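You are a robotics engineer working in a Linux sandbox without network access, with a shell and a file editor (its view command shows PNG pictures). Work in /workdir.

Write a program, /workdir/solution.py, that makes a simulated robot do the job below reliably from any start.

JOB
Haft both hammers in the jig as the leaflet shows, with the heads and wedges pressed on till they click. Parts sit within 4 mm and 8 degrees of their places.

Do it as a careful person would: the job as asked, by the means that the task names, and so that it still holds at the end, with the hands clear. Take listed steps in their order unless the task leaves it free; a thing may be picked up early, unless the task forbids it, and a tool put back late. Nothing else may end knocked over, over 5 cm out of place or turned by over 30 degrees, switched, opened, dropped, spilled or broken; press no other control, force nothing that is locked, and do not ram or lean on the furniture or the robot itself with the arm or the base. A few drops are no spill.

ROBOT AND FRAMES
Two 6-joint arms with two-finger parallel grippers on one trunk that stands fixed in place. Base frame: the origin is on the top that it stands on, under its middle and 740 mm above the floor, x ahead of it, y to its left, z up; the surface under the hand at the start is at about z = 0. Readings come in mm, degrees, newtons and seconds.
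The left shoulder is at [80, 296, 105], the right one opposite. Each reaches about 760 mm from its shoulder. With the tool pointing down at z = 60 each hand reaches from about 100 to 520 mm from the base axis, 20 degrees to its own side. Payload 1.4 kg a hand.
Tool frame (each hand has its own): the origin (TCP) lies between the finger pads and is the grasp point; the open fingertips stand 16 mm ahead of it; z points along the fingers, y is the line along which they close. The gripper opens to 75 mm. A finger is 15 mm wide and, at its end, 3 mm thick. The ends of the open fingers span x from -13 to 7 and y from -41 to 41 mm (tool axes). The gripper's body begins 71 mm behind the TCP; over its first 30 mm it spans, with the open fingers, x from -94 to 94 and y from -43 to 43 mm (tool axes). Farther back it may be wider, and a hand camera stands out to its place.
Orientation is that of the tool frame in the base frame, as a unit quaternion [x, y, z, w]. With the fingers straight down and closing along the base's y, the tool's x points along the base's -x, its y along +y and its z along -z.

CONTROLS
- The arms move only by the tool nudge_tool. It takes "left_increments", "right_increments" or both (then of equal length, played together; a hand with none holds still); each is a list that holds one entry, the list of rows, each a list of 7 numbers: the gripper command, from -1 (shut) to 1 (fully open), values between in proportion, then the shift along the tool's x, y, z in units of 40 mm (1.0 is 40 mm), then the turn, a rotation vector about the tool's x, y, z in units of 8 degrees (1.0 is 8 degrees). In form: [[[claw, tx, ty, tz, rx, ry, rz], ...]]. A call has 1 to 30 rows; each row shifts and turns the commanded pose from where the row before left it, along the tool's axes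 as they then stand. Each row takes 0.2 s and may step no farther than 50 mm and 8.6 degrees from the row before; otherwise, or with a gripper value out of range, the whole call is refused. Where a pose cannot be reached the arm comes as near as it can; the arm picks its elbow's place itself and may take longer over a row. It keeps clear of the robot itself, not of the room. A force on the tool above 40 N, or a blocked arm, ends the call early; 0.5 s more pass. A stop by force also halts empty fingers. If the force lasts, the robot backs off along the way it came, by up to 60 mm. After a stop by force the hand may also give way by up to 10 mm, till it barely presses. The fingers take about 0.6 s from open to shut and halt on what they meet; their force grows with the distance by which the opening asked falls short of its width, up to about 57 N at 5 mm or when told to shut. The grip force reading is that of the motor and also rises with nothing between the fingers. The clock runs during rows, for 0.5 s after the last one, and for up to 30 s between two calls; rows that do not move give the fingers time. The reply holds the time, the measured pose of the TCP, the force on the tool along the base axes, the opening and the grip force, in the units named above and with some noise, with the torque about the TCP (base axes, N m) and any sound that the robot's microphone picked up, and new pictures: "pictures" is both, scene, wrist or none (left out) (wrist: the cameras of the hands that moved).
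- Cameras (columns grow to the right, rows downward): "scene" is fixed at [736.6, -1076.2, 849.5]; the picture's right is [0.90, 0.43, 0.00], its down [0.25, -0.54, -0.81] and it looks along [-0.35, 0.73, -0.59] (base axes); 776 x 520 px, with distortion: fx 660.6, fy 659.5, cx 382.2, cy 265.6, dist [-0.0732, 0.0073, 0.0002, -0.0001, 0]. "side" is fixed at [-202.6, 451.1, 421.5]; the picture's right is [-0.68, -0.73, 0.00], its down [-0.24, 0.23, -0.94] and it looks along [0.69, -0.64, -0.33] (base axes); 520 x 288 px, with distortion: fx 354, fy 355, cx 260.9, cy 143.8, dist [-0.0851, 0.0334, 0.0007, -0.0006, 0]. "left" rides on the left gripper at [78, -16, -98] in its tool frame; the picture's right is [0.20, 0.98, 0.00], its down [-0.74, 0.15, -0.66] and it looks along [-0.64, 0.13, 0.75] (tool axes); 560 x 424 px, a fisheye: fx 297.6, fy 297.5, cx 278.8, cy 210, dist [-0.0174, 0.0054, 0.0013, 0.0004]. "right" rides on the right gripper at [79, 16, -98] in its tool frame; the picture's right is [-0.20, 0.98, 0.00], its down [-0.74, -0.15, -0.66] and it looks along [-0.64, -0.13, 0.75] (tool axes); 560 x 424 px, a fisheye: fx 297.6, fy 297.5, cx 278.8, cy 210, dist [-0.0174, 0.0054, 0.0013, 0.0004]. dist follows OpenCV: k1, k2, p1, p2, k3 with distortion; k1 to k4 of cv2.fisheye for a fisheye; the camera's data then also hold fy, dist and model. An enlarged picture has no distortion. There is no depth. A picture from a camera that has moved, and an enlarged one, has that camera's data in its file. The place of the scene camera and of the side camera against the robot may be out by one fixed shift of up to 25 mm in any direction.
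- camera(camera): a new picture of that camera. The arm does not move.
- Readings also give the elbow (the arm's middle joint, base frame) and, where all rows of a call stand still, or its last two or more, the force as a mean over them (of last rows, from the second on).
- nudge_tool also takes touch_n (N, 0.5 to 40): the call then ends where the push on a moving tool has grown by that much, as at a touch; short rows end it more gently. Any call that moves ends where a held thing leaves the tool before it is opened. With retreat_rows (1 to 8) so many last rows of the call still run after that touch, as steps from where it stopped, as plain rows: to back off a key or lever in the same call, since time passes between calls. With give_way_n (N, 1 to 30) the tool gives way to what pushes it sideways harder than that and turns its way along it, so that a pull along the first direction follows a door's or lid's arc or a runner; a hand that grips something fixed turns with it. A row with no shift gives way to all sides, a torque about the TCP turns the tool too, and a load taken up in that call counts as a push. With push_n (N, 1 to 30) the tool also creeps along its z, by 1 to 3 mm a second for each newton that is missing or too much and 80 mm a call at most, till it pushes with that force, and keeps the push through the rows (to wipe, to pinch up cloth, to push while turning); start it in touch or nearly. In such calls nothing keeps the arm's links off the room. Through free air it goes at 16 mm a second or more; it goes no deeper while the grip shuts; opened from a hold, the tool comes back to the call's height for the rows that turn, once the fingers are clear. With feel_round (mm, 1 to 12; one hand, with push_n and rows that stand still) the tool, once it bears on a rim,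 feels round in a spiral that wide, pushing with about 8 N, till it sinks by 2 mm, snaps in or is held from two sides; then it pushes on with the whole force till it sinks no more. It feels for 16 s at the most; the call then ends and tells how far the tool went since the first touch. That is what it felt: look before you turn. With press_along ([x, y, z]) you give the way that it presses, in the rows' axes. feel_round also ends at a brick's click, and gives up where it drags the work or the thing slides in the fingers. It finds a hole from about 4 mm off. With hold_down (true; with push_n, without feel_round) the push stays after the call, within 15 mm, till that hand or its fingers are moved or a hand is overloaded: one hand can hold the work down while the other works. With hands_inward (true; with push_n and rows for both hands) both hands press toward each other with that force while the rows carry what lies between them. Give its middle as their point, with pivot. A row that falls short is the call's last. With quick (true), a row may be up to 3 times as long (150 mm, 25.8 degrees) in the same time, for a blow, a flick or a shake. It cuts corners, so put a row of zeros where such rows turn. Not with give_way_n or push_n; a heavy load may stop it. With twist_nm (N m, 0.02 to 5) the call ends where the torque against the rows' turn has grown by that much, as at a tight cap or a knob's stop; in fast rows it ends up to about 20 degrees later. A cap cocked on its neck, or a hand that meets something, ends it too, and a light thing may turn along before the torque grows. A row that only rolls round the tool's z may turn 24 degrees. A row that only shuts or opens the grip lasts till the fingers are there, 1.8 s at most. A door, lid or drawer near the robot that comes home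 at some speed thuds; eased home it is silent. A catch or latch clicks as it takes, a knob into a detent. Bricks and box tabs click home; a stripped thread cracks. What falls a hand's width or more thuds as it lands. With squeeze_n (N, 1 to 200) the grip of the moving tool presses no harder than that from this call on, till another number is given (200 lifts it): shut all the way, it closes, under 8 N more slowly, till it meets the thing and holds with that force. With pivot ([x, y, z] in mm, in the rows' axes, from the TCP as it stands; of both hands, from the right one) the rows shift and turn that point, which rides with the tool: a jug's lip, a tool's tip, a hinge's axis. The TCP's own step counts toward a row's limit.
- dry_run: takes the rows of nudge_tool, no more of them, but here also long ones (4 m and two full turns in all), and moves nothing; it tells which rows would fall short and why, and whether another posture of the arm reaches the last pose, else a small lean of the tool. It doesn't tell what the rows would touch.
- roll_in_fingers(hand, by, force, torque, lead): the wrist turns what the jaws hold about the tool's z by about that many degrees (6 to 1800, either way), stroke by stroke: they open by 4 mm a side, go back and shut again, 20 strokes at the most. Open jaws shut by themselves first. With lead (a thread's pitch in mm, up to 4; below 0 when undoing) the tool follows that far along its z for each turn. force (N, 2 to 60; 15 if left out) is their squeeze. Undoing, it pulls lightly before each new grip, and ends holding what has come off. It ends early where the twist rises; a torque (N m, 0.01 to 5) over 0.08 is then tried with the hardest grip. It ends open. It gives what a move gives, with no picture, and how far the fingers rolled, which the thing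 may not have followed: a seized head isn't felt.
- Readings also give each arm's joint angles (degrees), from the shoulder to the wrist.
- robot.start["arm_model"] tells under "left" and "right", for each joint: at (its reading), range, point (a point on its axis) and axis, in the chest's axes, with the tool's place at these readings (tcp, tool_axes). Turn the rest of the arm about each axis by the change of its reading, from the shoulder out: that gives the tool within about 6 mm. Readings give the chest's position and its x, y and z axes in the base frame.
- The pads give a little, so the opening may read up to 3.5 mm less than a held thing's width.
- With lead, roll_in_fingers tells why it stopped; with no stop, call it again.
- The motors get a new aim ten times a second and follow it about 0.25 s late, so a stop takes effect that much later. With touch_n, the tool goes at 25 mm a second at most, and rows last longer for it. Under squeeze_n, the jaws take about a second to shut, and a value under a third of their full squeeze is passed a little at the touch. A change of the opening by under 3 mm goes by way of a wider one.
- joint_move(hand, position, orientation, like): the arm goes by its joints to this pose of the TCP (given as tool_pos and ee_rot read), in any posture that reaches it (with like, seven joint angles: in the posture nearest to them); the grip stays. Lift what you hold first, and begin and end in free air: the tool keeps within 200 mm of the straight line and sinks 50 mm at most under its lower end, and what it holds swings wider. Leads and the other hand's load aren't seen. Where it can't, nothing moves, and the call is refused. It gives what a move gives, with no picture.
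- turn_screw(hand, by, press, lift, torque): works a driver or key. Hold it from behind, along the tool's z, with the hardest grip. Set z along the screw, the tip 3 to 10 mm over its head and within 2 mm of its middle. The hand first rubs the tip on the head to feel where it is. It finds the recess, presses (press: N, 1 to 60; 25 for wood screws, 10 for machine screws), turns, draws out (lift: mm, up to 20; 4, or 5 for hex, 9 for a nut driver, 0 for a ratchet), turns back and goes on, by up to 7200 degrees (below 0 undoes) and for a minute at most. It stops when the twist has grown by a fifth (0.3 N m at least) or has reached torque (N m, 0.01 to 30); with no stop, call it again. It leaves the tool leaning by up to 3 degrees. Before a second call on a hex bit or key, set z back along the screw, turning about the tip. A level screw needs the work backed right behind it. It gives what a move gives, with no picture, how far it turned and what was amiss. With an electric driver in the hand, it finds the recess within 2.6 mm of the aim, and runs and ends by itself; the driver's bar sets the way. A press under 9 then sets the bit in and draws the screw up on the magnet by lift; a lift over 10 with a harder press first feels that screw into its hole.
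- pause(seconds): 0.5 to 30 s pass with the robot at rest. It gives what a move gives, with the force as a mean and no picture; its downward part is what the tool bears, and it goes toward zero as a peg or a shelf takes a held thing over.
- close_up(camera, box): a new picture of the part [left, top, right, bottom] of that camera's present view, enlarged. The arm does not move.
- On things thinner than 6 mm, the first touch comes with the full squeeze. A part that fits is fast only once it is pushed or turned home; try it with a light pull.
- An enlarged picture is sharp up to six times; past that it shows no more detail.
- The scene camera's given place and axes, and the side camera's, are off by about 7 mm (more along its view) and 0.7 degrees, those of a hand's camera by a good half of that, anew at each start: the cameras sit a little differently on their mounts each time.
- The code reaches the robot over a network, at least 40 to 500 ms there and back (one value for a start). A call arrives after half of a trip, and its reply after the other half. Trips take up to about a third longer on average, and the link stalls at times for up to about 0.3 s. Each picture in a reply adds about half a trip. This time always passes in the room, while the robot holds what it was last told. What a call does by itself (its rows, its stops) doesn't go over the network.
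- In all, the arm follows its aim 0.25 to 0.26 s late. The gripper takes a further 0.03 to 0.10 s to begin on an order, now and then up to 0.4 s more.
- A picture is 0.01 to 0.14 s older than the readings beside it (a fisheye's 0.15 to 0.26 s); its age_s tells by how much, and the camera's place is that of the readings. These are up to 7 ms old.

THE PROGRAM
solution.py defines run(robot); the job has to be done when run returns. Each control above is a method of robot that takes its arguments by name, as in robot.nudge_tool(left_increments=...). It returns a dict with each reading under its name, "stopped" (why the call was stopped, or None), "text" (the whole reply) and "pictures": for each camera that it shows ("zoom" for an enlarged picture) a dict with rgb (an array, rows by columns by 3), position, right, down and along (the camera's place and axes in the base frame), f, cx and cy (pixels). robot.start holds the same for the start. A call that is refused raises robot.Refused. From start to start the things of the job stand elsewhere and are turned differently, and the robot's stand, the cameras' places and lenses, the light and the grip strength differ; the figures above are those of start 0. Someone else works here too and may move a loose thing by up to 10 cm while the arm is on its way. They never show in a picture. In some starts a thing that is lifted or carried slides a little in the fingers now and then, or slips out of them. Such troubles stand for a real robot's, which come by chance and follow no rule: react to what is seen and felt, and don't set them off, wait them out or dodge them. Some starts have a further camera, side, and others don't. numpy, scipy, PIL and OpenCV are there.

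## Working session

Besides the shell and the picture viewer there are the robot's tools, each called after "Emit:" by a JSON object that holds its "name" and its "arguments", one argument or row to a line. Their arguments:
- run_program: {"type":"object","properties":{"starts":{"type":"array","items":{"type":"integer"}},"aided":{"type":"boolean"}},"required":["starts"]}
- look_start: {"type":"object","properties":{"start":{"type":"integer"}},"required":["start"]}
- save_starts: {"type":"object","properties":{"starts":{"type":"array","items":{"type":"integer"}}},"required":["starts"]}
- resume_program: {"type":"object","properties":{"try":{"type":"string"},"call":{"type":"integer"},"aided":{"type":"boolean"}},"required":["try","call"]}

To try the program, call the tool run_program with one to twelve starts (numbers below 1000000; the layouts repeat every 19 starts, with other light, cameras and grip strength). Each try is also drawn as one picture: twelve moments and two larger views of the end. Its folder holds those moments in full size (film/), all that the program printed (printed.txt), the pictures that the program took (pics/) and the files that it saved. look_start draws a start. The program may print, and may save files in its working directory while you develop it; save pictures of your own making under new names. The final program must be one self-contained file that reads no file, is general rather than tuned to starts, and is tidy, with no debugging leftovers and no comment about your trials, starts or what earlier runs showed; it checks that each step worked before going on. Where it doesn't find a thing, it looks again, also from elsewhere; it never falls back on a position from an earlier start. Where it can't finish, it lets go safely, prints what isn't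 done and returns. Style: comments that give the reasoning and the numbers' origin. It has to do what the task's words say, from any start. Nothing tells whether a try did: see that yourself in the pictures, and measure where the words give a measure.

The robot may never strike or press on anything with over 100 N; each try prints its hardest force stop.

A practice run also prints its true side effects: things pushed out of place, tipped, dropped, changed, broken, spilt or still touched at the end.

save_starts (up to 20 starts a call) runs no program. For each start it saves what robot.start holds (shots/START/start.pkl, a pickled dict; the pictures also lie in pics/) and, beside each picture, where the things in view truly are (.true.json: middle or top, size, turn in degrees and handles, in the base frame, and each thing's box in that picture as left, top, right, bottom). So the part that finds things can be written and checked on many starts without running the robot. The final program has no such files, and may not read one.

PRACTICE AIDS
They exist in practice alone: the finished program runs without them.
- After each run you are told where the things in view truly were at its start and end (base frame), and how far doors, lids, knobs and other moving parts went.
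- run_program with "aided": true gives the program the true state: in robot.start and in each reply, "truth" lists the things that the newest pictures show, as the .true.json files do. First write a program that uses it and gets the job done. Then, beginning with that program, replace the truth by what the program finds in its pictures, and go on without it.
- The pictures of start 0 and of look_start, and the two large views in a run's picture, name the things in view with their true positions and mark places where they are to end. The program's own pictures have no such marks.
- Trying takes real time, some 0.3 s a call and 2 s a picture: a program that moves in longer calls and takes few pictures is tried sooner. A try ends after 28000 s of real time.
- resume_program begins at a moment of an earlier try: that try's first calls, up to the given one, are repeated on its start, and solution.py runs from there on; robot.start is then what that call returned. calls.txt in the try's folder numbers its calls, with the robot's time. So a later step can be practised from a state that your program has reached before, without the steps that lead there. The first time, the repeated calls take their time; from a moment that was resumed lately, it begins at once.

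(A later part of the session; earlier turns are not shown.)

Emit:
{"name": "resume_program", "arguments": {
  "try": "020_start1",
  "call": 216,
  "aided": true
}}

```text
start 1: the program ran to its end; ended at 493 s after 47 calls; force stops 0; side effects: hf head1 is still touched; picture: runs/022_start1/film.png
truly, at the start (base frame, mm): short hickory shaft middle [470.0, 220.0, 9.0], turned -134.0 degrees; long ash shaft middle [250.0, -28.0, 11.0], turned -135.0 degrees; ball pein head middle [588.0, 316.0, 12.0], turned 124.0 degrees; narrow wedge middle [350.0, 253.0, 23.0], turned -121.0 degrees; cross pein head middle [130.0, -50.0, 14.0], turned 125.0 degrees; wide wedge middle [328.0, 215.0, 23.0], turned -121.0 degrees; wedge rack middle [339.0, 234.0, 11.0], turned -121.0 degrees; hafting jig middle [360.0, 93.0, 37.0], turned -135.0 degrees; leaflet middle [539.0, -87.0, 133.0], turned -135.0 degrees
truly, at the end (base frame, mm): short hickory shaft middle [406.0, 138.0, 139.0], turned -132.0 degrees; long ash shaft middle [314.0, 46.0, 152.0], turned -135.0 degrees; ball pein head middle [407.0, 139.0, 252.0], turned -133.0 degrees; narrow wedge middle [350.0, 253.0, 23.0], turned -121.0 degrees; cross pein head middle [261.0, 345.0, 140.0], turned -164.0 degrees; wide wedge middle [328.0, 215.0, 23.0], turned -121.0 degrees; wedge rack middle [339.0, 234.0, 11.0], turned -121.0 degrees; hafting jig middle [360.0, 93.0, 37.0], turned -135.0 degrees; leaflet middle [539.0, -87.0, 133.0], turned -135.0 degrees
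```

```bash
cd /workdir && grep "EXP\|Trace\|Error" runs/022_start1/log.txt | cut -c1-250
```

```text
[221   388] EXP one [-15. -20. 110.  55.  88.   0.] ok from [-6.8  0.1  9.9] 12 rot 0.7 to [ 6.9  2.8 12.7] 15 rot 4.0 t 4.2
[225   398] EXP one [-15. -20. 110.  40.  88.   0.] ok from [-4.3 -1.4  6.4] 8 rot 0.8 to [10.   3.1 26.2] 28 rot 6.3 t 4.2
[229   408] EXP one [-15. -20. 110.  25.  88.   0.] ok from [-3.7 -1.6  6.6] 8 rot 0.7 to [ 5.1  2.4 36.6] 37 rot 8.3 t 4.2
[233   419] EXP one [-15. -20. 110.  10.  88.   0.] ok from [-2.1 -1.7  7.1] 8 rot 0.6 to [-2.5  0.1 47.3] 47 rot 9.2 t 4.3
[238   430] EXP one [-15. -20. 110.  -5.  88.   0.] BLOCKED from [-2.5 -2.1  6.6] 7 rot 0.6 to [-3.2 -0.9 52.1] 52 rot 9.9 t 5.5
[242   439] EXP two [-15. -10. 105.  35.  88.   0.] ok from [-1.8 -2.4  6.2] 7 rot 0.5 to [ 8.1  3.8 26.7] 28 rot 6.0 t 2.6
[244   443] EXP two [-15. -20. 110.  -5.  88.   0.] BLOCKED from [ 8.1  3.8 26.7] 28 rot 6.0 to [-2.9 -0.6 51.9] 52 rot 9.7 t 3.8
[245   447] EXP back [-15.   0. 100.  75.  88.   0.] ok from [-2.9 -0.6 51.9] 52 rot 9.7 to [-2.6 -1.2  6.2] 7 rot 0.7 t 4.2
[246   449] EXP four [-15.   -5.  102.5  55.   88.    0. ] ok from [-2.6 -1.2  6.2] 7 rot 0.7 to [ 1.3  3.5 12. ] 13 rot 3.0 t 1.4
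[247   450] EXP four [-15. -10. 105.  35.  88.   0.] ok from [ 1.3  3.5 12. ] 13 rot 3.0 to [ 8.   5.7 26.9] 29 rot 5.9 t 1.4
[248   451] EXP four [-15.  -15.  107.5  15.   88.    0. ] ok from [ 8.   5.7 26.9] 29 rot 5.9 to [ 2.2  2.9 45.2] 45 rot 9.0 t 1.3
[250   454] EXP four [-15. -20. 110.  -5.  88.   0.] BLOCKED from [ 2.2  2.9 45.2] 45 rot 9.0 to [-3.1 -0.9 52.1] 52 rot 9.8 t 2.7
[252   459] EXP level [ 10. -20. 110.  -5.  88.  60.] BLOCKED from [-3.1 -0.9 52.1] 52 rot 9.8 to [-6.1  0.2 53.4] 54 rot 10.0 t 5.4
[257   473] EXP longrest [-15. -20. 110.  -5.  88.   0.] BLOCKED from [-2.9 -1.   7.4] 8 rot 0.7 to [-3.3 -0.9 52.2] 52 rot 9.9 t 7.1
[262   486] EXP slow [-15. -20. 110.  -5.  88.   0.] BLOCKED from [-1.6 -1.6  5.1] 6 rot 0.5 to [-3.  -0.6 50.6] 51 rot 9.5 t 7.6
```

```bash
cd /workdir && ls && wc -l src/*
```

```text
__pycache__
b1.py
build.py
bundle.py
calib.pkl
d0.py
d1.py
d2.py
d3.py
d4.py
d5.py
devtools.py
finger.pkl
gather.py
lay.py
lib.py
mkres.py
mock.py
models.py
mont.py
old
pics
plot.py
poses.pkl
rec.py
runs
shapes.pkl
shots
smoke.py
solution.py
src
start0
t2.py
t3.py
v
    13 src/00_head.py
   135 src/10_geometry.py
    94 src/20_solids.py
    87 src/25_things.py
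   203 src/30_vision.py
    82 src/40_belief.py
   176 src/50_arm.py
   234 src/60_bench.py
   227 src/70_sight.py
   331 src/80_job.py
   443 src/90_job.py
  2025 total
```

```bash
cd /workdir && cat src/00_head* src/10_geometry* src/50_arm*
```

```text
"""Haft two hammers in the jig: shafts, then heads, then wedges, as the leaflet shows."""

import collections
import contextlib
import itertools
import re

import cv2
import numpy as np
from scipy.spatial import ConvexHull
from scipy.spatial.transform import Rotation


# ---------------------------------------------------------------------------
# Poses (4 x 4 matrices, mm and degrees) and the arm's kinematics
# ---------------------------------------------------------------------------

def pose(p=(0, 0, 0), R=None):
    T = np.eye(4)
    T[:3, 3] = p
    if R is not None:
        T[:3, :3] = R
    return T


def shift(x=0.0, y=0.0, z=0.0):
    return pose((x, y, z))


def turn(x=0.0, y=0.0, z=0.0):
    """The turn by a rotation vector in degrees."""
    return pose(R=cv2.Rodrigues(np.radians([x, y, z]))[0])


def inv(T):
    return pose(-T[:3, :3].T @ T[:3, 3], T[:3, :3].T)


def apply(T, points):
    return np.asarray(points, float) @ T[:3, :3].T + T[:3, 3]


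def rotvec(T):
    return np.degrees(Rotation.from_matrix(T[:3, :3]).as_rotvec())


def step(v):
    """The pose for six numbers: a shift and a rotation vector."""
    return shift(*v[:3]) @ turn(*v[3:6])


def gap(A, B):
    """The six numbers that lead from pose A to pose B, in A's axes."""
    D = inv(A) @ B
    return np.concatenate([D[:3, 3], rotvec(D)])


def carry(D):
    """The matrix that turns a small step of a frame into that of a frame fixed to it at D."""
    R, p = D[:3, :3].T, D[:3, 3]
    return np.block([[R, np.radians(R @ np.cross(np.eye(3), p).T)], [np.zeros((3, 3)), R]])


def between(A, B, share):
    return A @ step(share * gap(A, B))


def norm(v):
    return np.linalg.norm(v, axis=-1)


def unit(v):
    return v / np.maximum(norm(v), 1e-9)[..., None]


def heading(v):
    return np.degrees(np.arctan2(v[1], v[0]))


def wrap(angle):
    return (angle + 180) % 360 - 180


def angle_between(a, b):
    return np.degrees(np.arccos(np.clip(unit(a) @ unit(b), -1, 1)))


UP = np.array([0, 0, 1.0])
DOWN = turn(y=180)      # fingers down, closing along y, camera toward -x


class Kinematics:
    """One arm. Its lengths are those of robot.start["arm_model"], turned to the
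    readings HOME, at which the upper arm stands upright and the tool points down."""

    HOME = np.array([0, 0, 90, 90, 90, 0.0])
    LOW = np.array([-148, -88, 2, -88, 2, -118.0])
    HIGH = np.array([173, 118, 175, 88, 178, 118.0])
    POINTS = np.array([[0, 0, 64], [20, 0, 105], [20, 0, 369], [265, 0, 429], [265, 0, 355], [265, 0, 355.0]])
    TOOL = shift(221, 0, 188.7) @ DOWN

    def __init__(self, hand):
        s = self.sign = 1 if hand == "right" else -1
        self.foot = np.array([60, -300.0 * s, 0])
        self.axes = np.array([[0, 0, s], [0, 1, 0], [0, 1, 0], [0, 1, 0], [-s, 0, 0], [0, 0, -s]], float)

    def links(self, q):
        """How each of the six links is displaced from its place at HOME."""
        T, out = pose(self.foot), []
        for point, axis, angle in zip(self.POINTS, self.axes, q - self.HOME):
            M = turn(*(axis * angle))
            M[:3, 3] = point - M[:3, :3] @ point
            T = T @ M
            out.append(T)
        return out

    def forward(self, q):
        return self.links(q)[5] @ self.TOOL

    def rates(self, q, point):
        """How a point on the hand moves (mm) and turns (degrees) for a degree of each joint."""
        links = self.links(q)
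        axes = np.array([L[:3, :3] @ axis for L, axis in zip(links, self.axes)])
        pivots = np.array([apply(L, p) for L, p in zip(links, self.POINTS)])
        return np.vstack([np.radians(np.cross(axes, point - pivots)).T, axes.T])

    def inverse(self, T):
        """The joints for a tool pose, and the room left to the nearest joint limit
        (degrees; below zero out of reach). The last two axes meet in the wrist
        point, which fixes the arm's plane; the rest is a triangle in that plane."""
        x, z = T[:3, 0], T[:3, 2]
        wrist = T[:3, 3] - 44 * x - 166.3 * z - self.foot
        swing = np.arctan2(wrist[1], wrist[0])
        out, across = np.array([np.cos(swing), np.sin(swing), 0]), np.array([-np.sin(swing), np.cos(swing), 0])
        rise = np.arctan2(z[2], z @ out)
        r = np.hypot(wrist[0], wrist[1]) - 74 * np.cos(rise) - 20
        h = wrist[2] - 74 * np.sin(rise) - 105
        upper, fore = 264.0, np.hypot(245, 60)
        bend = np.arccos(np.clip((r * r + h * h - upper ** 2 - fore ** 2) / (2 * upper * fore), -1, 1))
        shoulder = 90 - np.degrees(np.arctan2(h, r) + np.arctan2(fore * np.sin(bend), upper + fore * np.cos(bend)))
        elbow = np.degrees(bend + np.arctan2(60, 245))
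        x0 = np.sin(rise) * out - [0, 0, np.cos(rise)]
        q = np.array([self.sign * np.degrees(swing), shoulder, elbow,
                      wrap(90 - np.degrees(rise) - shoulder - elbow),
                      90 - self.sign * np.degrees(np.arcsin(np.clip(z @ across, -1, 1))),
                      self.sign * np.degrees(np.arctan2(x @ np.cross(z, x0), x @ x0))])
        return q, min((upper + fore - np.hypot(r, h)) / 2, (q - self.LOW).min(), (self.HIGH - q).min())



# ---------------------------------------------------------------------------
# Moving an arm
# ---------------------------------------------------------------------------

class Trouble(Exception):
    """A step did not go as planned."""


class Lost(Trouble):
    """A thing is nowhere to be seen."""


class Arm(Kinematics):
    """An arm with soft, sticky joints. Poses here are true ones, as far as the joints'
    errors are known; joint angles are as the motors read them."""

    # From pressing on the table: each joint is a spring (N m per degree) between its
    # command and its reading, and it moves only when they differ by STICK degrees.
    SPRINGS = np.radians([80, 80, 80, 10, 10, 10])
    STICK = 0.42
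    # From views of the jig in many postures: the arm's foot and its readings are off by
    # fixed amounts, and these by a little more that changes from posture to posture.
    FOOT = spread([7, 3.5, 1.5, 0.15, 0.15, 0.1])
    OFFSETS = spread([0.6, 0.6, 0.6, 2, 2, 3])
    PLAY = spread([0.1, 0.12, 0.12, 0.2, 0.2, 0.2])

    def __init__(self, bench, hand):
        super().__init__(hand)
        self.bench, self.hand, self.belief = bench, hand, bench.belief
        belief = self.belief
        belief.set((hand, "foot"), pose(self.foot), self.FOOT)
        belief.set((hand, "offsets"), None, self.OFFSETS)
        belief.set((hand, "play"), None, self.PLAY)
        self.q = None
        self.read(bench.robot.start)
        self.command, self.goal = self.forward(self.q), self.q      # the commanded pose; the angles meant by it
        self.lead, self.trim = np.zeros(6), np.zeros(6)
        self.opening, self.held = 75.0, None
        self.shy = 0.0      # mm by which it keeps farther from itself, once the robot has found it too near

    def read(self, reply):
        turned_to = Rotation.from_quat(reply[self.hand + "_ee_rot"]).as_matrix()
        self.is_at(self.inverse(pose(reply[self.hand + "_tool_pos"], turned_to))[0])
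        self.width, self.posture = reply[self.hand + "_gripper_width"], list(reply[self.hand + "_joint angles"])

    def is_at(self, q):
        if self.q is not None:
            self.belief.fade((self.hand, "play"), np.exp(-0.01 - norm(q - self.q) / 40), self.PLAY)
        self.q = q

    def errors(self):
        return self.belief[self.hand, "offsets"] + self.belief[self.hand, "play"]

    def stand(self):
        return self.belief[self.hand, "foot"] @ shift(*-self.foot)

    def tool(self, q=None):
        return self.stand() @ self.forward((self.q if q is None else q) + self.errors())

    def solve(self, T):
        """The readings at which the tool truly is at T, and the room to their limits."""
        q, room = self.inverse(inv(self.stand()) @ T)
        q = q - self.errors()
        return q, min(room + 2, (q - self.LOW).min(), (self.HIGH - q).min())

    def strain(self, q, force, point):
        """How far the commands must lie beyond the joints for a point of the tool
        to push with a force (base axes)."""
        rates = self.rates(q, apply(self.forward(q), point))[:3]
        return np.degrees(rates).T @ force / 1000 / self.SPRINGS

    def might(self, q, way, point):
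        """The hardest push along a way, in newtons. The robot takes an arm for blocked when a
        joint trails its command by 19 degrees or the tool by 120 mm, and it stops at 40 N."""
        def allowed(aim):
            return (np.abs(aim - q).max() < 18 and norm(gap(self.forward(q), self.forward(aim))[:3]) < 112
                    and np.minimum(aim - self.LOW, self.HIGH - aim).min() > 2)

        rate = self.strain(q, unit(way), point)
        return next((force for force in range(32, 0, -1) if allowed(q + force * rate)), 0)

    def aim(self, q, force=(0, 0, 0), point=(0, 0, 0)):
        """The joint commands that hold the arm and its load at q while it pushes with a force."""
        aim = q + self.trim + self.STICK * self.lead + self.strain(q, force, point)
        if self.held:
            aim = aim + self.strain(q, WEIGHTS[self.held] * UP, apply(self.belief[self.held], SHAPES[self.held].middle))
        return np.clip(aim, self.LOW + 1.5, self.HIGH - 1.5)

    def send(self, aims, pace):
        """Leads the commanded pose through joint commands, by pace mm a row at most."""
        rows, q = [], self.inverse(self.command)[0]
        for aim in aims:
            for count in itertools.count(1):
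                poses = [self.command] + [self.forward(q + (aim - q) * (k + 1) / count) for k in range(count)]
                steps = np.array([gap(A, B) for A, B in zip(poses, poses[1:])])
                if norm(steps[:, :3]).max() <= pace and norm(steps[:, 3:]).max() <= min(8, pace / 2):
                    break
            rows += [[self.opening / 37.5 - 1, *(s / [40, 40, 40, 8, 8, 8]).tolist()] for s in steps]
            q, self.command = aim, poses[-1]
        for first in range(0, len(rows), 30):
            reply = self.bench.call("nudge_tool", **{self.hand + "_increments": [rows[first:first + 30]]})
            self.read(reply)
            trouble = reply["stopped"]
            if "out of reach" in reply["text"]:
                trouble, self.shy = "a pose was out of reach", min(self.shy + 3, 12)
            if self.held and self.width < 1.2:      # the thinnest thing, a wedge, reads over 2 mm
                trouble = f"the {self.held} slipped out"
                self.unload()
            if trouble:
                self.take_stock()
                raise Trouble(f"{self.hand} arm: {trouble}")

    def unload(self):
        """From now on the held thing stays where it is."""
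        if self.held:
            self.bench.put(self.held, lambda: self.bench.place(self.held), 0.0)
        self.held = None

    def take_stock(self):
        """Rows only tell changes. This sets the command outright, to where the arm is."""
        self.goal, self.lead, self.command = self.q, np.zeros(6), self.forward(self.q)
        T = self.forward(self.aim(self.q))
        with contextlib.suppress(Trouble):
            self.read(self.bench.call("joint_move", hand=self.hand, position=T[:3, 3].tolist(), like=self.posture,
                                      orientation=Rotation.from_matrix(T[:3, :3]).as_quat().tolist()))
            self.command = T

    def follow(self, path, pace=40.0, force=(0, 0, 0), point=(0, 0, 0), rest=0):
        """Goes through joint angles. Each command leads its joint by what friction takes."""
        aims = []
        for q in path:
            self.lead = np.clip(self.lead + (q - self.goal) / 0.15, -1, 1)
            self.goal = q
            aims.append(self.aim(q, force, point))
        self.send(aims + aims[-1:] * rest, pace)

    def straight(self, T, pace=15.0, **options):
        """Goes to a pose along a straight line."""
        start = self.tool(self.goal)
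        way = gap(start, T)
        count = int(max(norm(way[:3]) / (0.7 * pace), norm(way[3:]) / 5)) + 1
        solved = [self.solve(start @ step(way * (k + 1) / count)) for k in range(count)]
        if min(room for _, room in solved) < 0:
            raise Trouble(f"the {self.hand} arm cannot reach there")
        self.follow([q for q, _ in solved], pace, **options)

    def settle(self, T, point=(0, 0, 0), within=(1, 1, 1.5, 1, 1, 1), tries=6):
        """Brings a point of the tool to its place at the pose T, within so many mm and degrees
        (base axes). A joint lands only within 0.17 degrees of its aim, so of all sets
        of joints the one is moved that leaves the least error, this scatter included."""
        for attempt in range(tries + 1):
            now = self.tool()
            miss = np.r_[apply(T, point) - apply(now, point), rotvec(T @ inv(now))] / within
            if norm(miss[:2]) < 1 and np.abs(miss).max() < 1 or attempt == tries:
                return attempt < tries
            rates, best = self.rates(self.q, apply(self.forward(self.q), point)) / np.c_[list(within)], (np.inf, None)
            for moved in list(itertools.product((0, 1), repeat=6))[1:]:
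                dq = np.linalg.lstsq(rates * moved, miss, rcond=None)[0] * moved
                left = norm(miss - rates @ dq) ** 2 + (0.17 * norm(rates.T)) ** 2 @ moved
                best = min(best, (left, dq), key=lambda pair: pair[0])
            self.goal, self.lead = self.q, np.sign(best[1]) * (np.abs(best[1]) > 0.02)
            self.follow([self.q + best[1]], 15)
            self.trim = np.clip(self.trim + 0.6 * np.abs(self.lead) * (self.goal - self.q), -1.2, 1.2)

    def plumb(self, q, point):
        """The turn of one joint that lowers a point of the tool by 1 mm, most nearly
        straight down. While one joint turns, friction keeps the others where they are."""
        rates = self.rates(q, apply(self.forward(q), point))[:3]
        joint = min((1, 2, 3), key=lambda j: np.hypot(norm(rates[:2, j]), 0.5) / abs(rates[2, j]))
        return -np.eye(6)[joint] / rates[2, joint]

    def grip(self, opening):
        self.opening, self.trim = opening, np.zeros(6)
        self.send([self.inverse(self.command)[0]] * 3, 40)
```

```bash
cd /workdir && cat src/20_solids* src/25_things* src/30_vision*
```

```text
# ---------------------------------------------------------------------------
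# Shapes of the things, for matching their outlines to pictures
# ---------------------------------------------------------------------------

WOOD, STEEL, HOLE, POLISH, SHINY = range(5)


def oval(a, b, n=32):
    t = np.arange(n) * 2 * np.pi / n
    return np.stack([a * np.cos(t), b * np.sin(t)], 1)


def oblong(a, b, r=0.0):
    """A rectangle of half sides a and b with corners rounded to r."""
    t = np.radians([0, 22.5, 45, 67.5, 90] if r else [45])
    return np.vstack([np.stack([r * np.cos(t + k * np.pi / 2) + sx * (a - r),
                                r * np.sin(t + k * np.pi / 2) + sy * (b - r)], 1)
                      for k, (sx, sy) in enumerate([(1, 1), (-1, 1), (-1, -1), (1, -1)])])


def stack(sections, axis=2):
    """Rings of points from (place along the axis, outline) pairs."""
    rings = np.array([np.c_[outline, np.full(len(outline), at)] for at, outline in sections])
    return np.roll(rings, axis + 1, axis=2)


class Solid:
    """A body skinned over stacks of rings, with flat marks (rims of holes) on it.
    It keeps short bits of edge with the normals of the faces on their two sides,
    and the convex slices between the rings, which tell what it hides."""

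    def __init__(self, bodies, marks=(), pitch=3.0):
        edges, self.slices = [], []
        for rings, material in bodies:
            ahead = np.roll(rings, -1, axis=1)
            axis = unit(rings[-1].mean(0) - rings[0].mean(0))
            sides = unit(np.cross(ahead[1:] - rings[:-1], rings[1:] - ahead[:-1]))
            cap = np.broadcast_to(axis, sides[:1].shape)
            faces = np.concatenate([-cap, sides, cap])
            edges.append((rings, ahead, faces[:-1], faces[1:], material))
            edges.append((rings[:-1], rings[1:], np.roll(sides, 1, axis=1), sides, material))
            for low, high in zip(rings, rings[1:]):
                if np.ptp(np.r_[low, high] @ axis) > 0.05:
                    planes = ConvexHull(np.r_[low, high], qhull_options="QJ").equations
                    self.slices.append(planes[np.unique(planes.round(2), axis=0, return_index=True)[1]])
        for ring, normal, material in marks:
            face = np.broadcast_to(np.array(normal, float), ring.shape)
            ahead = np.roll(ring, -1, axis=0)
            outward = unit(np.cross(ahead - ring, face))
            outward *= np.sign(((ring - ring.mean(0)) * outward).sum(1))[:, None]
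            edges.append((ring, ahead, face, 1e-3 * outward - face, -1 - material))
        rows = np.vstack([np.c_[np.hstack([np.reshape(v, (-1, 3)) for v in e[:4]]), np.full(np.size(e[0]) // 3, e[4])]
                          for e in edges])
        length = norm(rows[:, 3:6] - rows[:, :3])
        rows, length = rows[length > 1e-3], length[length > 1e-3]
        count = np.ceil(length / pitch).astype(int)
        share = np.concatenate([(np.arange(n) + 0.5) / n for n in count])[:, None]
        rows = np.repeat(rows, count, axis=0)
        self.points = rows[:, :3] + share * (rows[:, 3:6] - rows[:, :3])
        self.along = unit(rows[:, 3:6] - rows[:, :3])
        self.left, self.right = rows[:, 6:9], rows[:, 9:12]
        self.is_mark = rows[:, 12] < 0
        self.material = np.where(self.is_mark, -1 - rows[:, 12], rows[:, 12]).astype(int)
        self.smooth = (self.left * self.right).sum(1) > np.cos(np.radians(28))
        self.dark = (self.material == STEEL).all()
        self.corners = np.vstack([rings.reshape(-1, 3) for rings, _ in bodies])
        self.boxes = np.array([[rings.min((0, 1)), rings.max((0, 1))] for rings, _ in bodies])
        self.middle = (self.corners.min(0) + self.corners.max(0)) / 2
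        self.radius = norm(self.corners - self.middle).max()

    def hides(self, eye, points, grow=0.0):
        """Which points lie behind or in this body, grown by some mm, as seen from the eye."""
        rays, hidden = points - eye, np.zeros(len(points), bool)
        for planes in self.slices:
            room = grow - planes[:, :3] @ eye - planes[:, 3]
            rate = rays @ planes[:, :3].T
            t = room / np.where(np.abs(rate) < 1e-9, 1e-9, rate)
            hidden |= np.where(rate < 0, t, 0).max(1) < np.minimum(np.where(rate >= 0, t, 1).min(1), 1)
        return hidden

    def outline(self, eye):
        """The bits of edge that bound the body or a mark as seen from the eye: their
        indices, and their outward normals at right angles to the line of sight. On shiny
        metal each face mirrors something else, so there all edges in view count."""
        rays = unit(self.points - eye)
        a, b = (self.left * rays).sum(1), (self.right * rays).sum(1)
        creases = (self.material == SHINY) & ~self.smooth & (np.maximum(a, b) < -0.1)
        chosen = np.flatnonzero(np.where(self.is_mark, a < -0.15, a * b < 0) | creases)
        rays, middle = rays[chosen], unit(self.left[chosen] + self.right[chosen])
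        normals = unit(np.cross(self.along[chosen], rays))
        normals *= np.copysign(1, (normals * middle).sum(1))[:, None]
        rounded = unit(middle - rays * (middle * rays).sum(1)[:, None])
        return chosen, np.where(self.smooth[chosen, None], rounded, normals)



# All sizes below were measured on enlarged pictures. Each part's frame has the axes
# that it has in the finished job: x along the jig, y toward the leaflet, z up.

JIG_TOP, SOCKET_FLOOR, SLOT_DEPTH = 74.0, 14.0, 12.0
RACK_TOP, RACK_FLOOR, WEDGE_LENGTH = 21.0, 10.0, 26.0


def rim(a, b, x, z):
    """The mouth of an oval hole in a face that looks up (z above zero) or down."""
    return np.c_[oval(a, b) + [x, 0], np.full(32, z)], (0, 0, np.sign(z)), HOLE


def shaft_shape(length, a, b, shoulder, tenon):
    """From the butt, at the origin, by way of the neck to the shoulder and the tenon."""
    profile = [(0, .9), (.008, 1), (.3, 1), (.4, .94), (.5, .89), (.6, .81), (.7, .72),
               (.8, .69), (.9, .74), (.96, .83), (1, .86)]
    rings = [(at * shoulder, oval(a * k, b * k)) for at, k in profile]
    ends = stack([(length, oval(*tenon))])[0], stack([(length, oblong(2.2, tenon[1] - 0.3))])[0]
    return Solid([(stack(rings + [(shoulder + 0.01, oval(*tenon)), (length, oval(*tenon))]), WOOD)],
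                 [(ends[0], UP, WOOD), (ends[1], UP, HOLE)], pitch=2.0)


def turned(profile):
    """A round body along x from (x, radius) pairs."""
    return stack([(x, oval(r, r)) for x, r in profile], 0)


def ball_pein_shape():
    ball = [(32.1 + 10.9 * np.sin(t), 10.9 * np.cos(t)) for t in np.radians(np.linspace(-46, 80, 10))]
    return Solid([(stack([(z, oblong(16.9, 10.9, 3.8)) for z in (-12, 12)]), STEEL),
                  (turned([(16.9, 8.8), (21, 6.9)] + ball), STEEL),
                  (turned([(-37, 11.5), (-26.7, 11.5), (-21.4, 8.1), (-16.9, 8.8)]), STEEL),
                  (turned([(-44.1, 10.1), (-42.3, 11.5), (-37, 11.5)]), POLISH)],
                 [rim(9.5, 6.5, 0, z) for z in (-12, 12)])


def cross_pein_shape():
    bar = [(-47, 13.5), (28.7, 13.5), (59.3, 2.8), (60, 1.9)]
    return Solid([(stack([(x, oblong(13.4, h, 0.8)) for x, h in bar], 0), STEEL),
                  (stack([(x, oblong(h, h, 2.2)) for x, h in ((-50.4, 12.1), (-49.5, 12.9), (-47, 12.9))], 0), POLISH)],
                 [rim(11.8, 7.9, 0, z) for z in (-13.5, 13.5)])


def wedge_shape(width):
    """A plate 4 mm thick that tapers to its thin end, at the origin."""
    return Solid([(stack([(z, oblong(half, width / 2)) for z, half in ((0, 0.4), (10, 2), (WEDGE_LENGTH, 2))]), SHINY)], pitch=0.6)


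def finger_shape(side):
    """One finger in the tool's axes, with its pad at y = 0: a plate with a straight
    edge on the camera's side, which widens and thickens toward the hand."""
    sections = [(-71, -98, 27, 4), (-59, -95, 27, 4), (-46, -66, 21.4, 3.8), (-30, -45, 14.7, 1.8),
                (-11, -28.4, 7, 0.5), (14.5, -6.6, 2.5, 0)]
    rings = [(z, np.array([[7, 0], [7, thick], [x, thick], [x, relief]])) for z, x, thick, relief in sections]
    rings.append((16, np.array([[6, 0], [6, 1.9], [-5, 1.9], [-5, 0]])))
    return stack([(z, (ring * [1, side])[::side]) for z, ring in rings])


FINGERS = {side: Solid([(finger_shape(side), STEEL)]) for side in (1, -1)}
OPEN_FINGERS = Solid([(finger_shape(side)[2:] + [0, 37.5 * side, 0], STEEL) for side in (1, -1)])
PALM = Solid([(stack([(z, oblong(52, 44) - [46, 0]) for z in (-95, -71)]), STEEL)])

SHAPES = {
    "jig": Solid([(stack([(z, oblong(112 - d, 52 - d, 1.5)) for z, d in ((0, 1), (1, 0), (13, 0), (14, 1))]), STEEL),
                  (stack([(z, oblong(100, 32, 4)) for z in (14, JIG_TOP)]), WOOD)],
                 [rim(13.6, 10.1, -65, JIG_TOP), rim(16.6, 12.1, 65, JIG_TOP)]),
    "rack": Solid([(stack([(z, oblong(42, 20, 3)) for z in (0, RACK_TOP)]), WOOD)]),
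    "hickory shaft": shaft_shape(250, 13, 9.5, 226, (9, 6)),
    "ash shaft": shaft_shape(275, 16, 11.5, 248, (11, 7.3)),
    "ball pein head": ball_pein_shape(),
    "cross pein head": cross_pein_shape(),
    "narrow wedge": wedge_shape(10),
    "wide wedge": wedge_shape(13),
}

# The leaflet puts the ball pein on the hickory shaft, in the jig's left socket, and the
# cross pein on the ash shaft, in the right one; both striking faces look to the left.
Hammer = collections.namedtuple("Hammer", "shaft head wedge socket length butt head_height head_width slot")
HAMMERS = [Hammer("hickory shaft", "ball pein head", "narrow wedge", -65, 250, (26, 19), 24, 23, -22),
           Hammer("ash shaft", "cross pein head", "wide wedge", 65, 275, (32, 23), 27, 27, 22)]
HAMMER_OF = {name: hammer for hammer in HAMMERS for name in hammer[:3]}
STROKES = {name: stroke for hammer in HAMMERS       # how far each part slides, from the first touch till it is home
           for name, stroke in zip(hammer, (JIG_TOP - SOCKET_FLOOR, hammer.head_height, SLOT_DEPTH))}
WEIGHTS = {"hickory shaft": 0.6, "ash shaft": 0.9, "ball pein head": 2.8, "cross pein head": 4.9,
           "narrow wedge": 0.0, "wide wedge": 0.0, "rack": 0.5}      # newtons, from the arm's sag


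# ---------------------------------------------------------------------------
# Pictures, and fitting outlines to them
# ---------------------------------------------------------------------------

def soft(x):
    return 1 / (1 + np.exp(-np.clip(x, -30, 30)))


def tints(rgb):
    """Log red over green, log green over blue and log brightness. The first two
    do not change with shadow; the offset of 8 tames the grain in dark pixels."""
    rgb = rgb + np.float32(8)
    return np.stack([np.log(rgb[..., 0] / rgb[..., 1]), np.log(rgb[..., 1] / rgb[..., 2]),
                     np.log(rgb @ np.float32([0.3, 0.5, 0.2]))], -1)


class View:
    """A picture with its camera. Colours are taken relative to the green mat, which
    cancels the light and the camera's cast. Where the mat's tints aren't known yet,
    it is the least red of the large bright areas."""

    def __init__(self, picture, mat=None):
        self.rgb = cv2.GaussianBlur(np.asarray(picture["rgb"], np.float32), (0, 0), 0.7)
        self.size = np.array(self.rgb.shape[1::-1])
        axes = np.array([picture["right"], picture["down"], picture["along"]], float).T
        self.told = pose(picture["position"], Rotation.from_matrix(axes).as_matrix())
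        self.f = np.array([picture["f"], picture.get("fy", picture["f"])], float)
        self.centre = np.array([picture["cx"], picture["cy"]], float)
        self.model, self.dist = picture.get("model"), np.array(picture.get("dist", np.zeros(5)), float)
        every = tints(cv2.resize(self.rgb, None, fx=0.25, fy=0.25, interpolation=cv2.INTER_AREA)).reshape(-1, 3)
        if mat is None:
            bright = every[every[:, 2] > np.percentile(every[:, 2], 85) - 0.75]
            mat = np.median(bright[np.abs(bright[:, 0] - np.percentile(bright[:, 0], 12)) < 0.04], axis=0)
        green = every[(norm(every[:, :2] - mat[:2]) < 0.07) & (every[:, 2] > mat[2] - 0.9)]
        self.mat = mat if len(green) < 0.1 * len(every) else np.append(mat[:2], np.percentile(green[:, 2], 65))

    def project(self, points):
        """Pixels of points given in the camera's frame."""
        xy, z, k = points[..., :2], points[..., 2:], self.dist
        if self.model == "fisheye":
            r = np.maximum(norm(xy)[..., None], 1e-9)
            t = np.arctan2(r, z)
            return self.centre + self.f * xy / r * t * np.polyval([k[3], k[2], k[1], k[0], 1], t * t)
        xy = np.where(z > 1, xy / np.maximum(z, 1), 1e3)
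        r2 = np.minimum((xy * xy).sum(-1, keepdims=True), 1.5)
        return self.centre + self.f * xy * (1 + k[0] * r2 + k[1] * r2 * r2)

    def covers(self, pixels, border=3):
        inside = ((pixels >= border) & (pixels <= self.size - 1 - border)).all(-1)
        return inside & (norm(pixels - self.centre) < 305) if self.model == "fisheye" else inside

    def colours(self, pixels):
        flat = np.float32(pixels).reshape(-1, 2)
        rows = np.resize(flat, (-(-len(flat) // 512), 512, 2))
        rgb = cv2.remap(self.rgb, rows, None, cv2.INTER_LINEAR, borderMode=cv2.BORDER_REPLICATE)
        return rgb.reshape(-1, 3)[:len(flat)].reshape(*pixels.shape[:-1], 3)

    def likeness(self, rgb):
        """How much colours look like wood, steel and a hole, 0 to 1. Against the mat, greys read
        about +0.27 red and -0.2 yellow, the woods over +0.5 red; the blackened steel is
        under half as bright even on its lit side."""
        red, yellow, light = np.moveaxis(tints(rgb) - self.mat, -1, 0)
        wood = soft((red + 0.5 * yellow - 0.38) / 0.05)
        not_green = soft((red - yellow - 0.17) / 0.04)
        steel = (1 - wood) * np.maximum(not_green * soft((-0.3 - light) / 0.08), soft((-1.0 - light) / 0.08))
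        return np.stack([wood, steel, soft(-light / 0.4)], -1)

    def mask(self, material):
        """How much each pixel looks like a material. A small shiny thing may have any colour,
        but stands out from its surroundings."""
        if material != SHINY:
            return self.likeness(self.rgb)[..., material]
        ground = cv2.medianBlur(np.uint8(self.rgb), 31)
        return soft((norm((tints(self.rgb) - tints(ground)) * [1, 1, 0.5]) - 0.15) / 0.03)


class Edges:
    """What a picture shows across the outline that a solid would have at the pose T (in
    the camera's frame): for each bit of the outline, how strong a fitting edge is at each
    pixel's distance along its normal, up to reach. Screens are what may stand in the way:
    (solid, its pose in the camera's frame, a margin)."""

    def __init__(self, view, solid, T, reach, screens, most=260):
        eye = inv(T)[:3, 3]
        chosen, normals = solid.outline(eye)
        points = solid.points[chosen]
        pixels = view.project(apply(T, points))
        keep = np.flatnonzero(view.covers(pixels))
        cell = 3.0      # pixels: edges nearer than this to each other would tell the same twice
        while True:
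            cells = np.floor(pixels[keep] / cell) @ [1, 4096] + 0.1 * solid.material[chosen[keep]]
            keep = keep[np.unique(cells, return_index=True)[1]]
            if len(keep) <= most:
                break
            cell *= 1.4
        # Marks stay in view when they are flush with something. Black before black shows no edge,
        # so for steel the line of sight has to be clear beyond the outline as well.
        lifted = points + 0.4 * normals + 0.8 * unit(eye - points) + 2 * solid.left[chosen] * solid.is_mark[chosen, None]
        beyond = np.where(solid.material[chosen, None] == STEEL, eye + 2 * (points + normals - eye), lifted)
        keep = keep[~solid.hides(eye, beyond[keep])]
        for other, place, margin in screens:
            tested = apply(inv(place) @ T, (beyond if other.dark else lifted)[keep])
            keep = keep[~other.hides(inv(place)[:3, 3], tested, margin)]
        self.count, self.reach = len(keep), reach
        if not self.count:
            return
        self.points, self.normals, self.pixels = points[keep], normals[keep], pixels[keep]
        self.material = solid.material[chosen[keep]]
        across = view.project(apply(T, self.points + 0.1 * self.normals)) - self.pixels
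        self.scale = norm(across) / 0.1       # pixels per mm
        self.lever = np.c_[self.normals, np.radians(np.cross(self.points, self.normals))] * self.scale[:, None]
        across = unit(across)
        line = self.pixels[:, None] + np.arange(-reach - 2, reach + 3.0)[:, None] * across[:, None]
        aside = across[:, None, ::-1] * [1.2, -1.2]
        rgb = (view.colours(line - aside) + view.colours(line) + view.colours(line + aside)) / 3
        like = view.likeness(rgb)[np.arange(self.count), :, np.minimum(self.material, HOLE)]
        drop = np.clip(like[:, :-4] - like[:, 4:], 0, 1)
        fits = np.where(self.material[:, None] == HOLE, np.minimum(8 * drop, 1), 0.3 * like[:, :-4] + 0.7 * drop)
        fits[self.material > HOLE] = 0.4        # a mirror may have any colour
        self.slope = norm(rgb[:, 3:-1] - rgb[:, 1:-3]) / 2 * view.covers(line[:, 2:-2], 1)
        self.strength = fits * self.slope / (self.slope + 5)

    def peaks(self):
        """The four best edges on each normal: offsets to a fraction of a pixel, strengths."""
        s, row = self.slope, np.arange(self.count)[:, None]
        top = (s[:, 1:-1] > s[:, :-2]) & (s[:, 1:-1] >= s[:, 2:])
        strength = np.where(top, self.strength[:, 1:-1], 0)
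        best = np.argsort(-strength, axis=1)[:, :4]
        before, at, after = s[row, best], s[row, best + 1], s[row, best + 2]
        fraction = 0.5 * (after - before) / np.maximum(2 * at - before - after, 1e-6)
        return best + 1 - self.reach + np.clip(fraction, -0.5, 0.5), strength[row, best]


class Fit:
    """Finds the step x from an expected pose T (in the camera's frame; prior is the
    covariance of x) that lays a solid's outline on a picture's edges. share is then the
    part of the visible outline that lies on an edge, and found counts those bits."""

    def __init__(self, view, solid, T, prior, screens=(), seed=0):
        self.view, self.solid, self.T, self.prior, self.screens = view, solid, T, prior, screens
        self.x, self.cov, self.share, self.found, self.searched = np.zeros(6), prior, 0.0, 0, False
        if self.measure(1).count < 8:
            return
        doubt = np.sqrt(np.percentile((self.edges.lever @ prior * self.edges.lever).sum(1), 80))     # pixels
        last = max(0.8, 0.12 * np.median(self.edges.scale))      # the shapes are good to a tenth of a mm or two
        if doubt > 3 * last:
            self.search(int(min(3 * doubt + 4, 90)), seed)
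        for width in np.geomspace(np.clip(doubt, 2 * last, 6 * last), last, 4):
            self.refine(width, last)

    def measure(self, reach):
        self.edges = Edges(self.view, self.solid, self.T @ step(self.x), reach, self.screens)
        return self.edges

    def rates(self):
        """How many pixels each bit of the outline moves outward for each part of x."""
        return self.edges.lever @ carry(turn(*self.x[3:]))

    def search(self, reach, seed, rounds=6, tries=500):
        """A wide search for a first hold: draws of x are scored by the edge strength
        under their outlines, and the draws close in on the best ones."""
        random, cov, self.searched = np.random.default_rng(seed), self.prior * 1.5, True
        for _ in range(rounds):
            if self.measure(reach).count < 8:
                return
            draws = random.standard_normal((tries, 6)) @ np.linalg.cholesky(cov).T
            moved = draws @ self.rates().T
            blur = float(np.clip(0.2 * moved.std(), 1.0, 12))
            field = np.pad(cv2.GaussianBlur(self.edges.strength, (0, 1), blur, sigmaY=1e-3), ((0, 0), (1, 1)))
            index = np.clip(np.rint(moved + reach + 1), 0, field.shape[1] - 1).astype(int)
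            total = self.x + draws
            score = field[np.arange(len(field)), index].mean(1)
            score *= np.exp(-0.01 * (total @ np.linalg.inv(self.prior) * total).sum(1))
            best = draws[np.argsort(-score)[:tries // 20]]
            self.x = self.x + best[:6].mean(0)
            cov = np.cov(best.T) + 0.08 * cov

    def refine(self, width, last):
        """Least squares to the nearest strong edges within a band (pixels)."""
        self.share, self.found = 0.0, 0
        if self.measure(int(3 * width + 3)).count < 8:
            return
        rates, (offsets, strengths) = self.rates(), self.edges.peaks()
        dx, row, pull = np.zeros(6), np.arange(len(rates)), np.linalg.inv(self.prior)
        for _ in range(4):
            trust = strengths * np.exp(-0.5 * ((offsets - (rates @ dx)[:, None]) / (1.5 * width)) ** 2)
            best = trust.argmax(1)
            # Neighbouring bits share their errors, so each counts as if twice as vague.
            weight = trust[row, best] / max(width, 2 * last) ** 2
            self.cov = np.linalg.inv(rates.T @ (weight[:, None] * rates) + pull)
            dx = self.cov @ (rates.T @ (weight * offsets[row, best]) - pull @ self.x)
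        self.x = self.x + dx
        near = max(2 * width, 0.4 * np.median(self.edges.scale))
        self.hits = (strengths[row, best] > 0.1) & (np.abs(offsets[row, best] - rates @ dx) < near)
        faint = np.isin(self.edges.material, (HOLE, POLISH))      # these often show no edge at all
        self.found = self.hits.sum()
        self.share = self.found / np.where(self.hits | ~faint, 1, 0.4).sum()

    def merit(self):
        """The hits less the misses."""
        return self.found * (2 - 1 / self.share) if self.found else -np.inf
```

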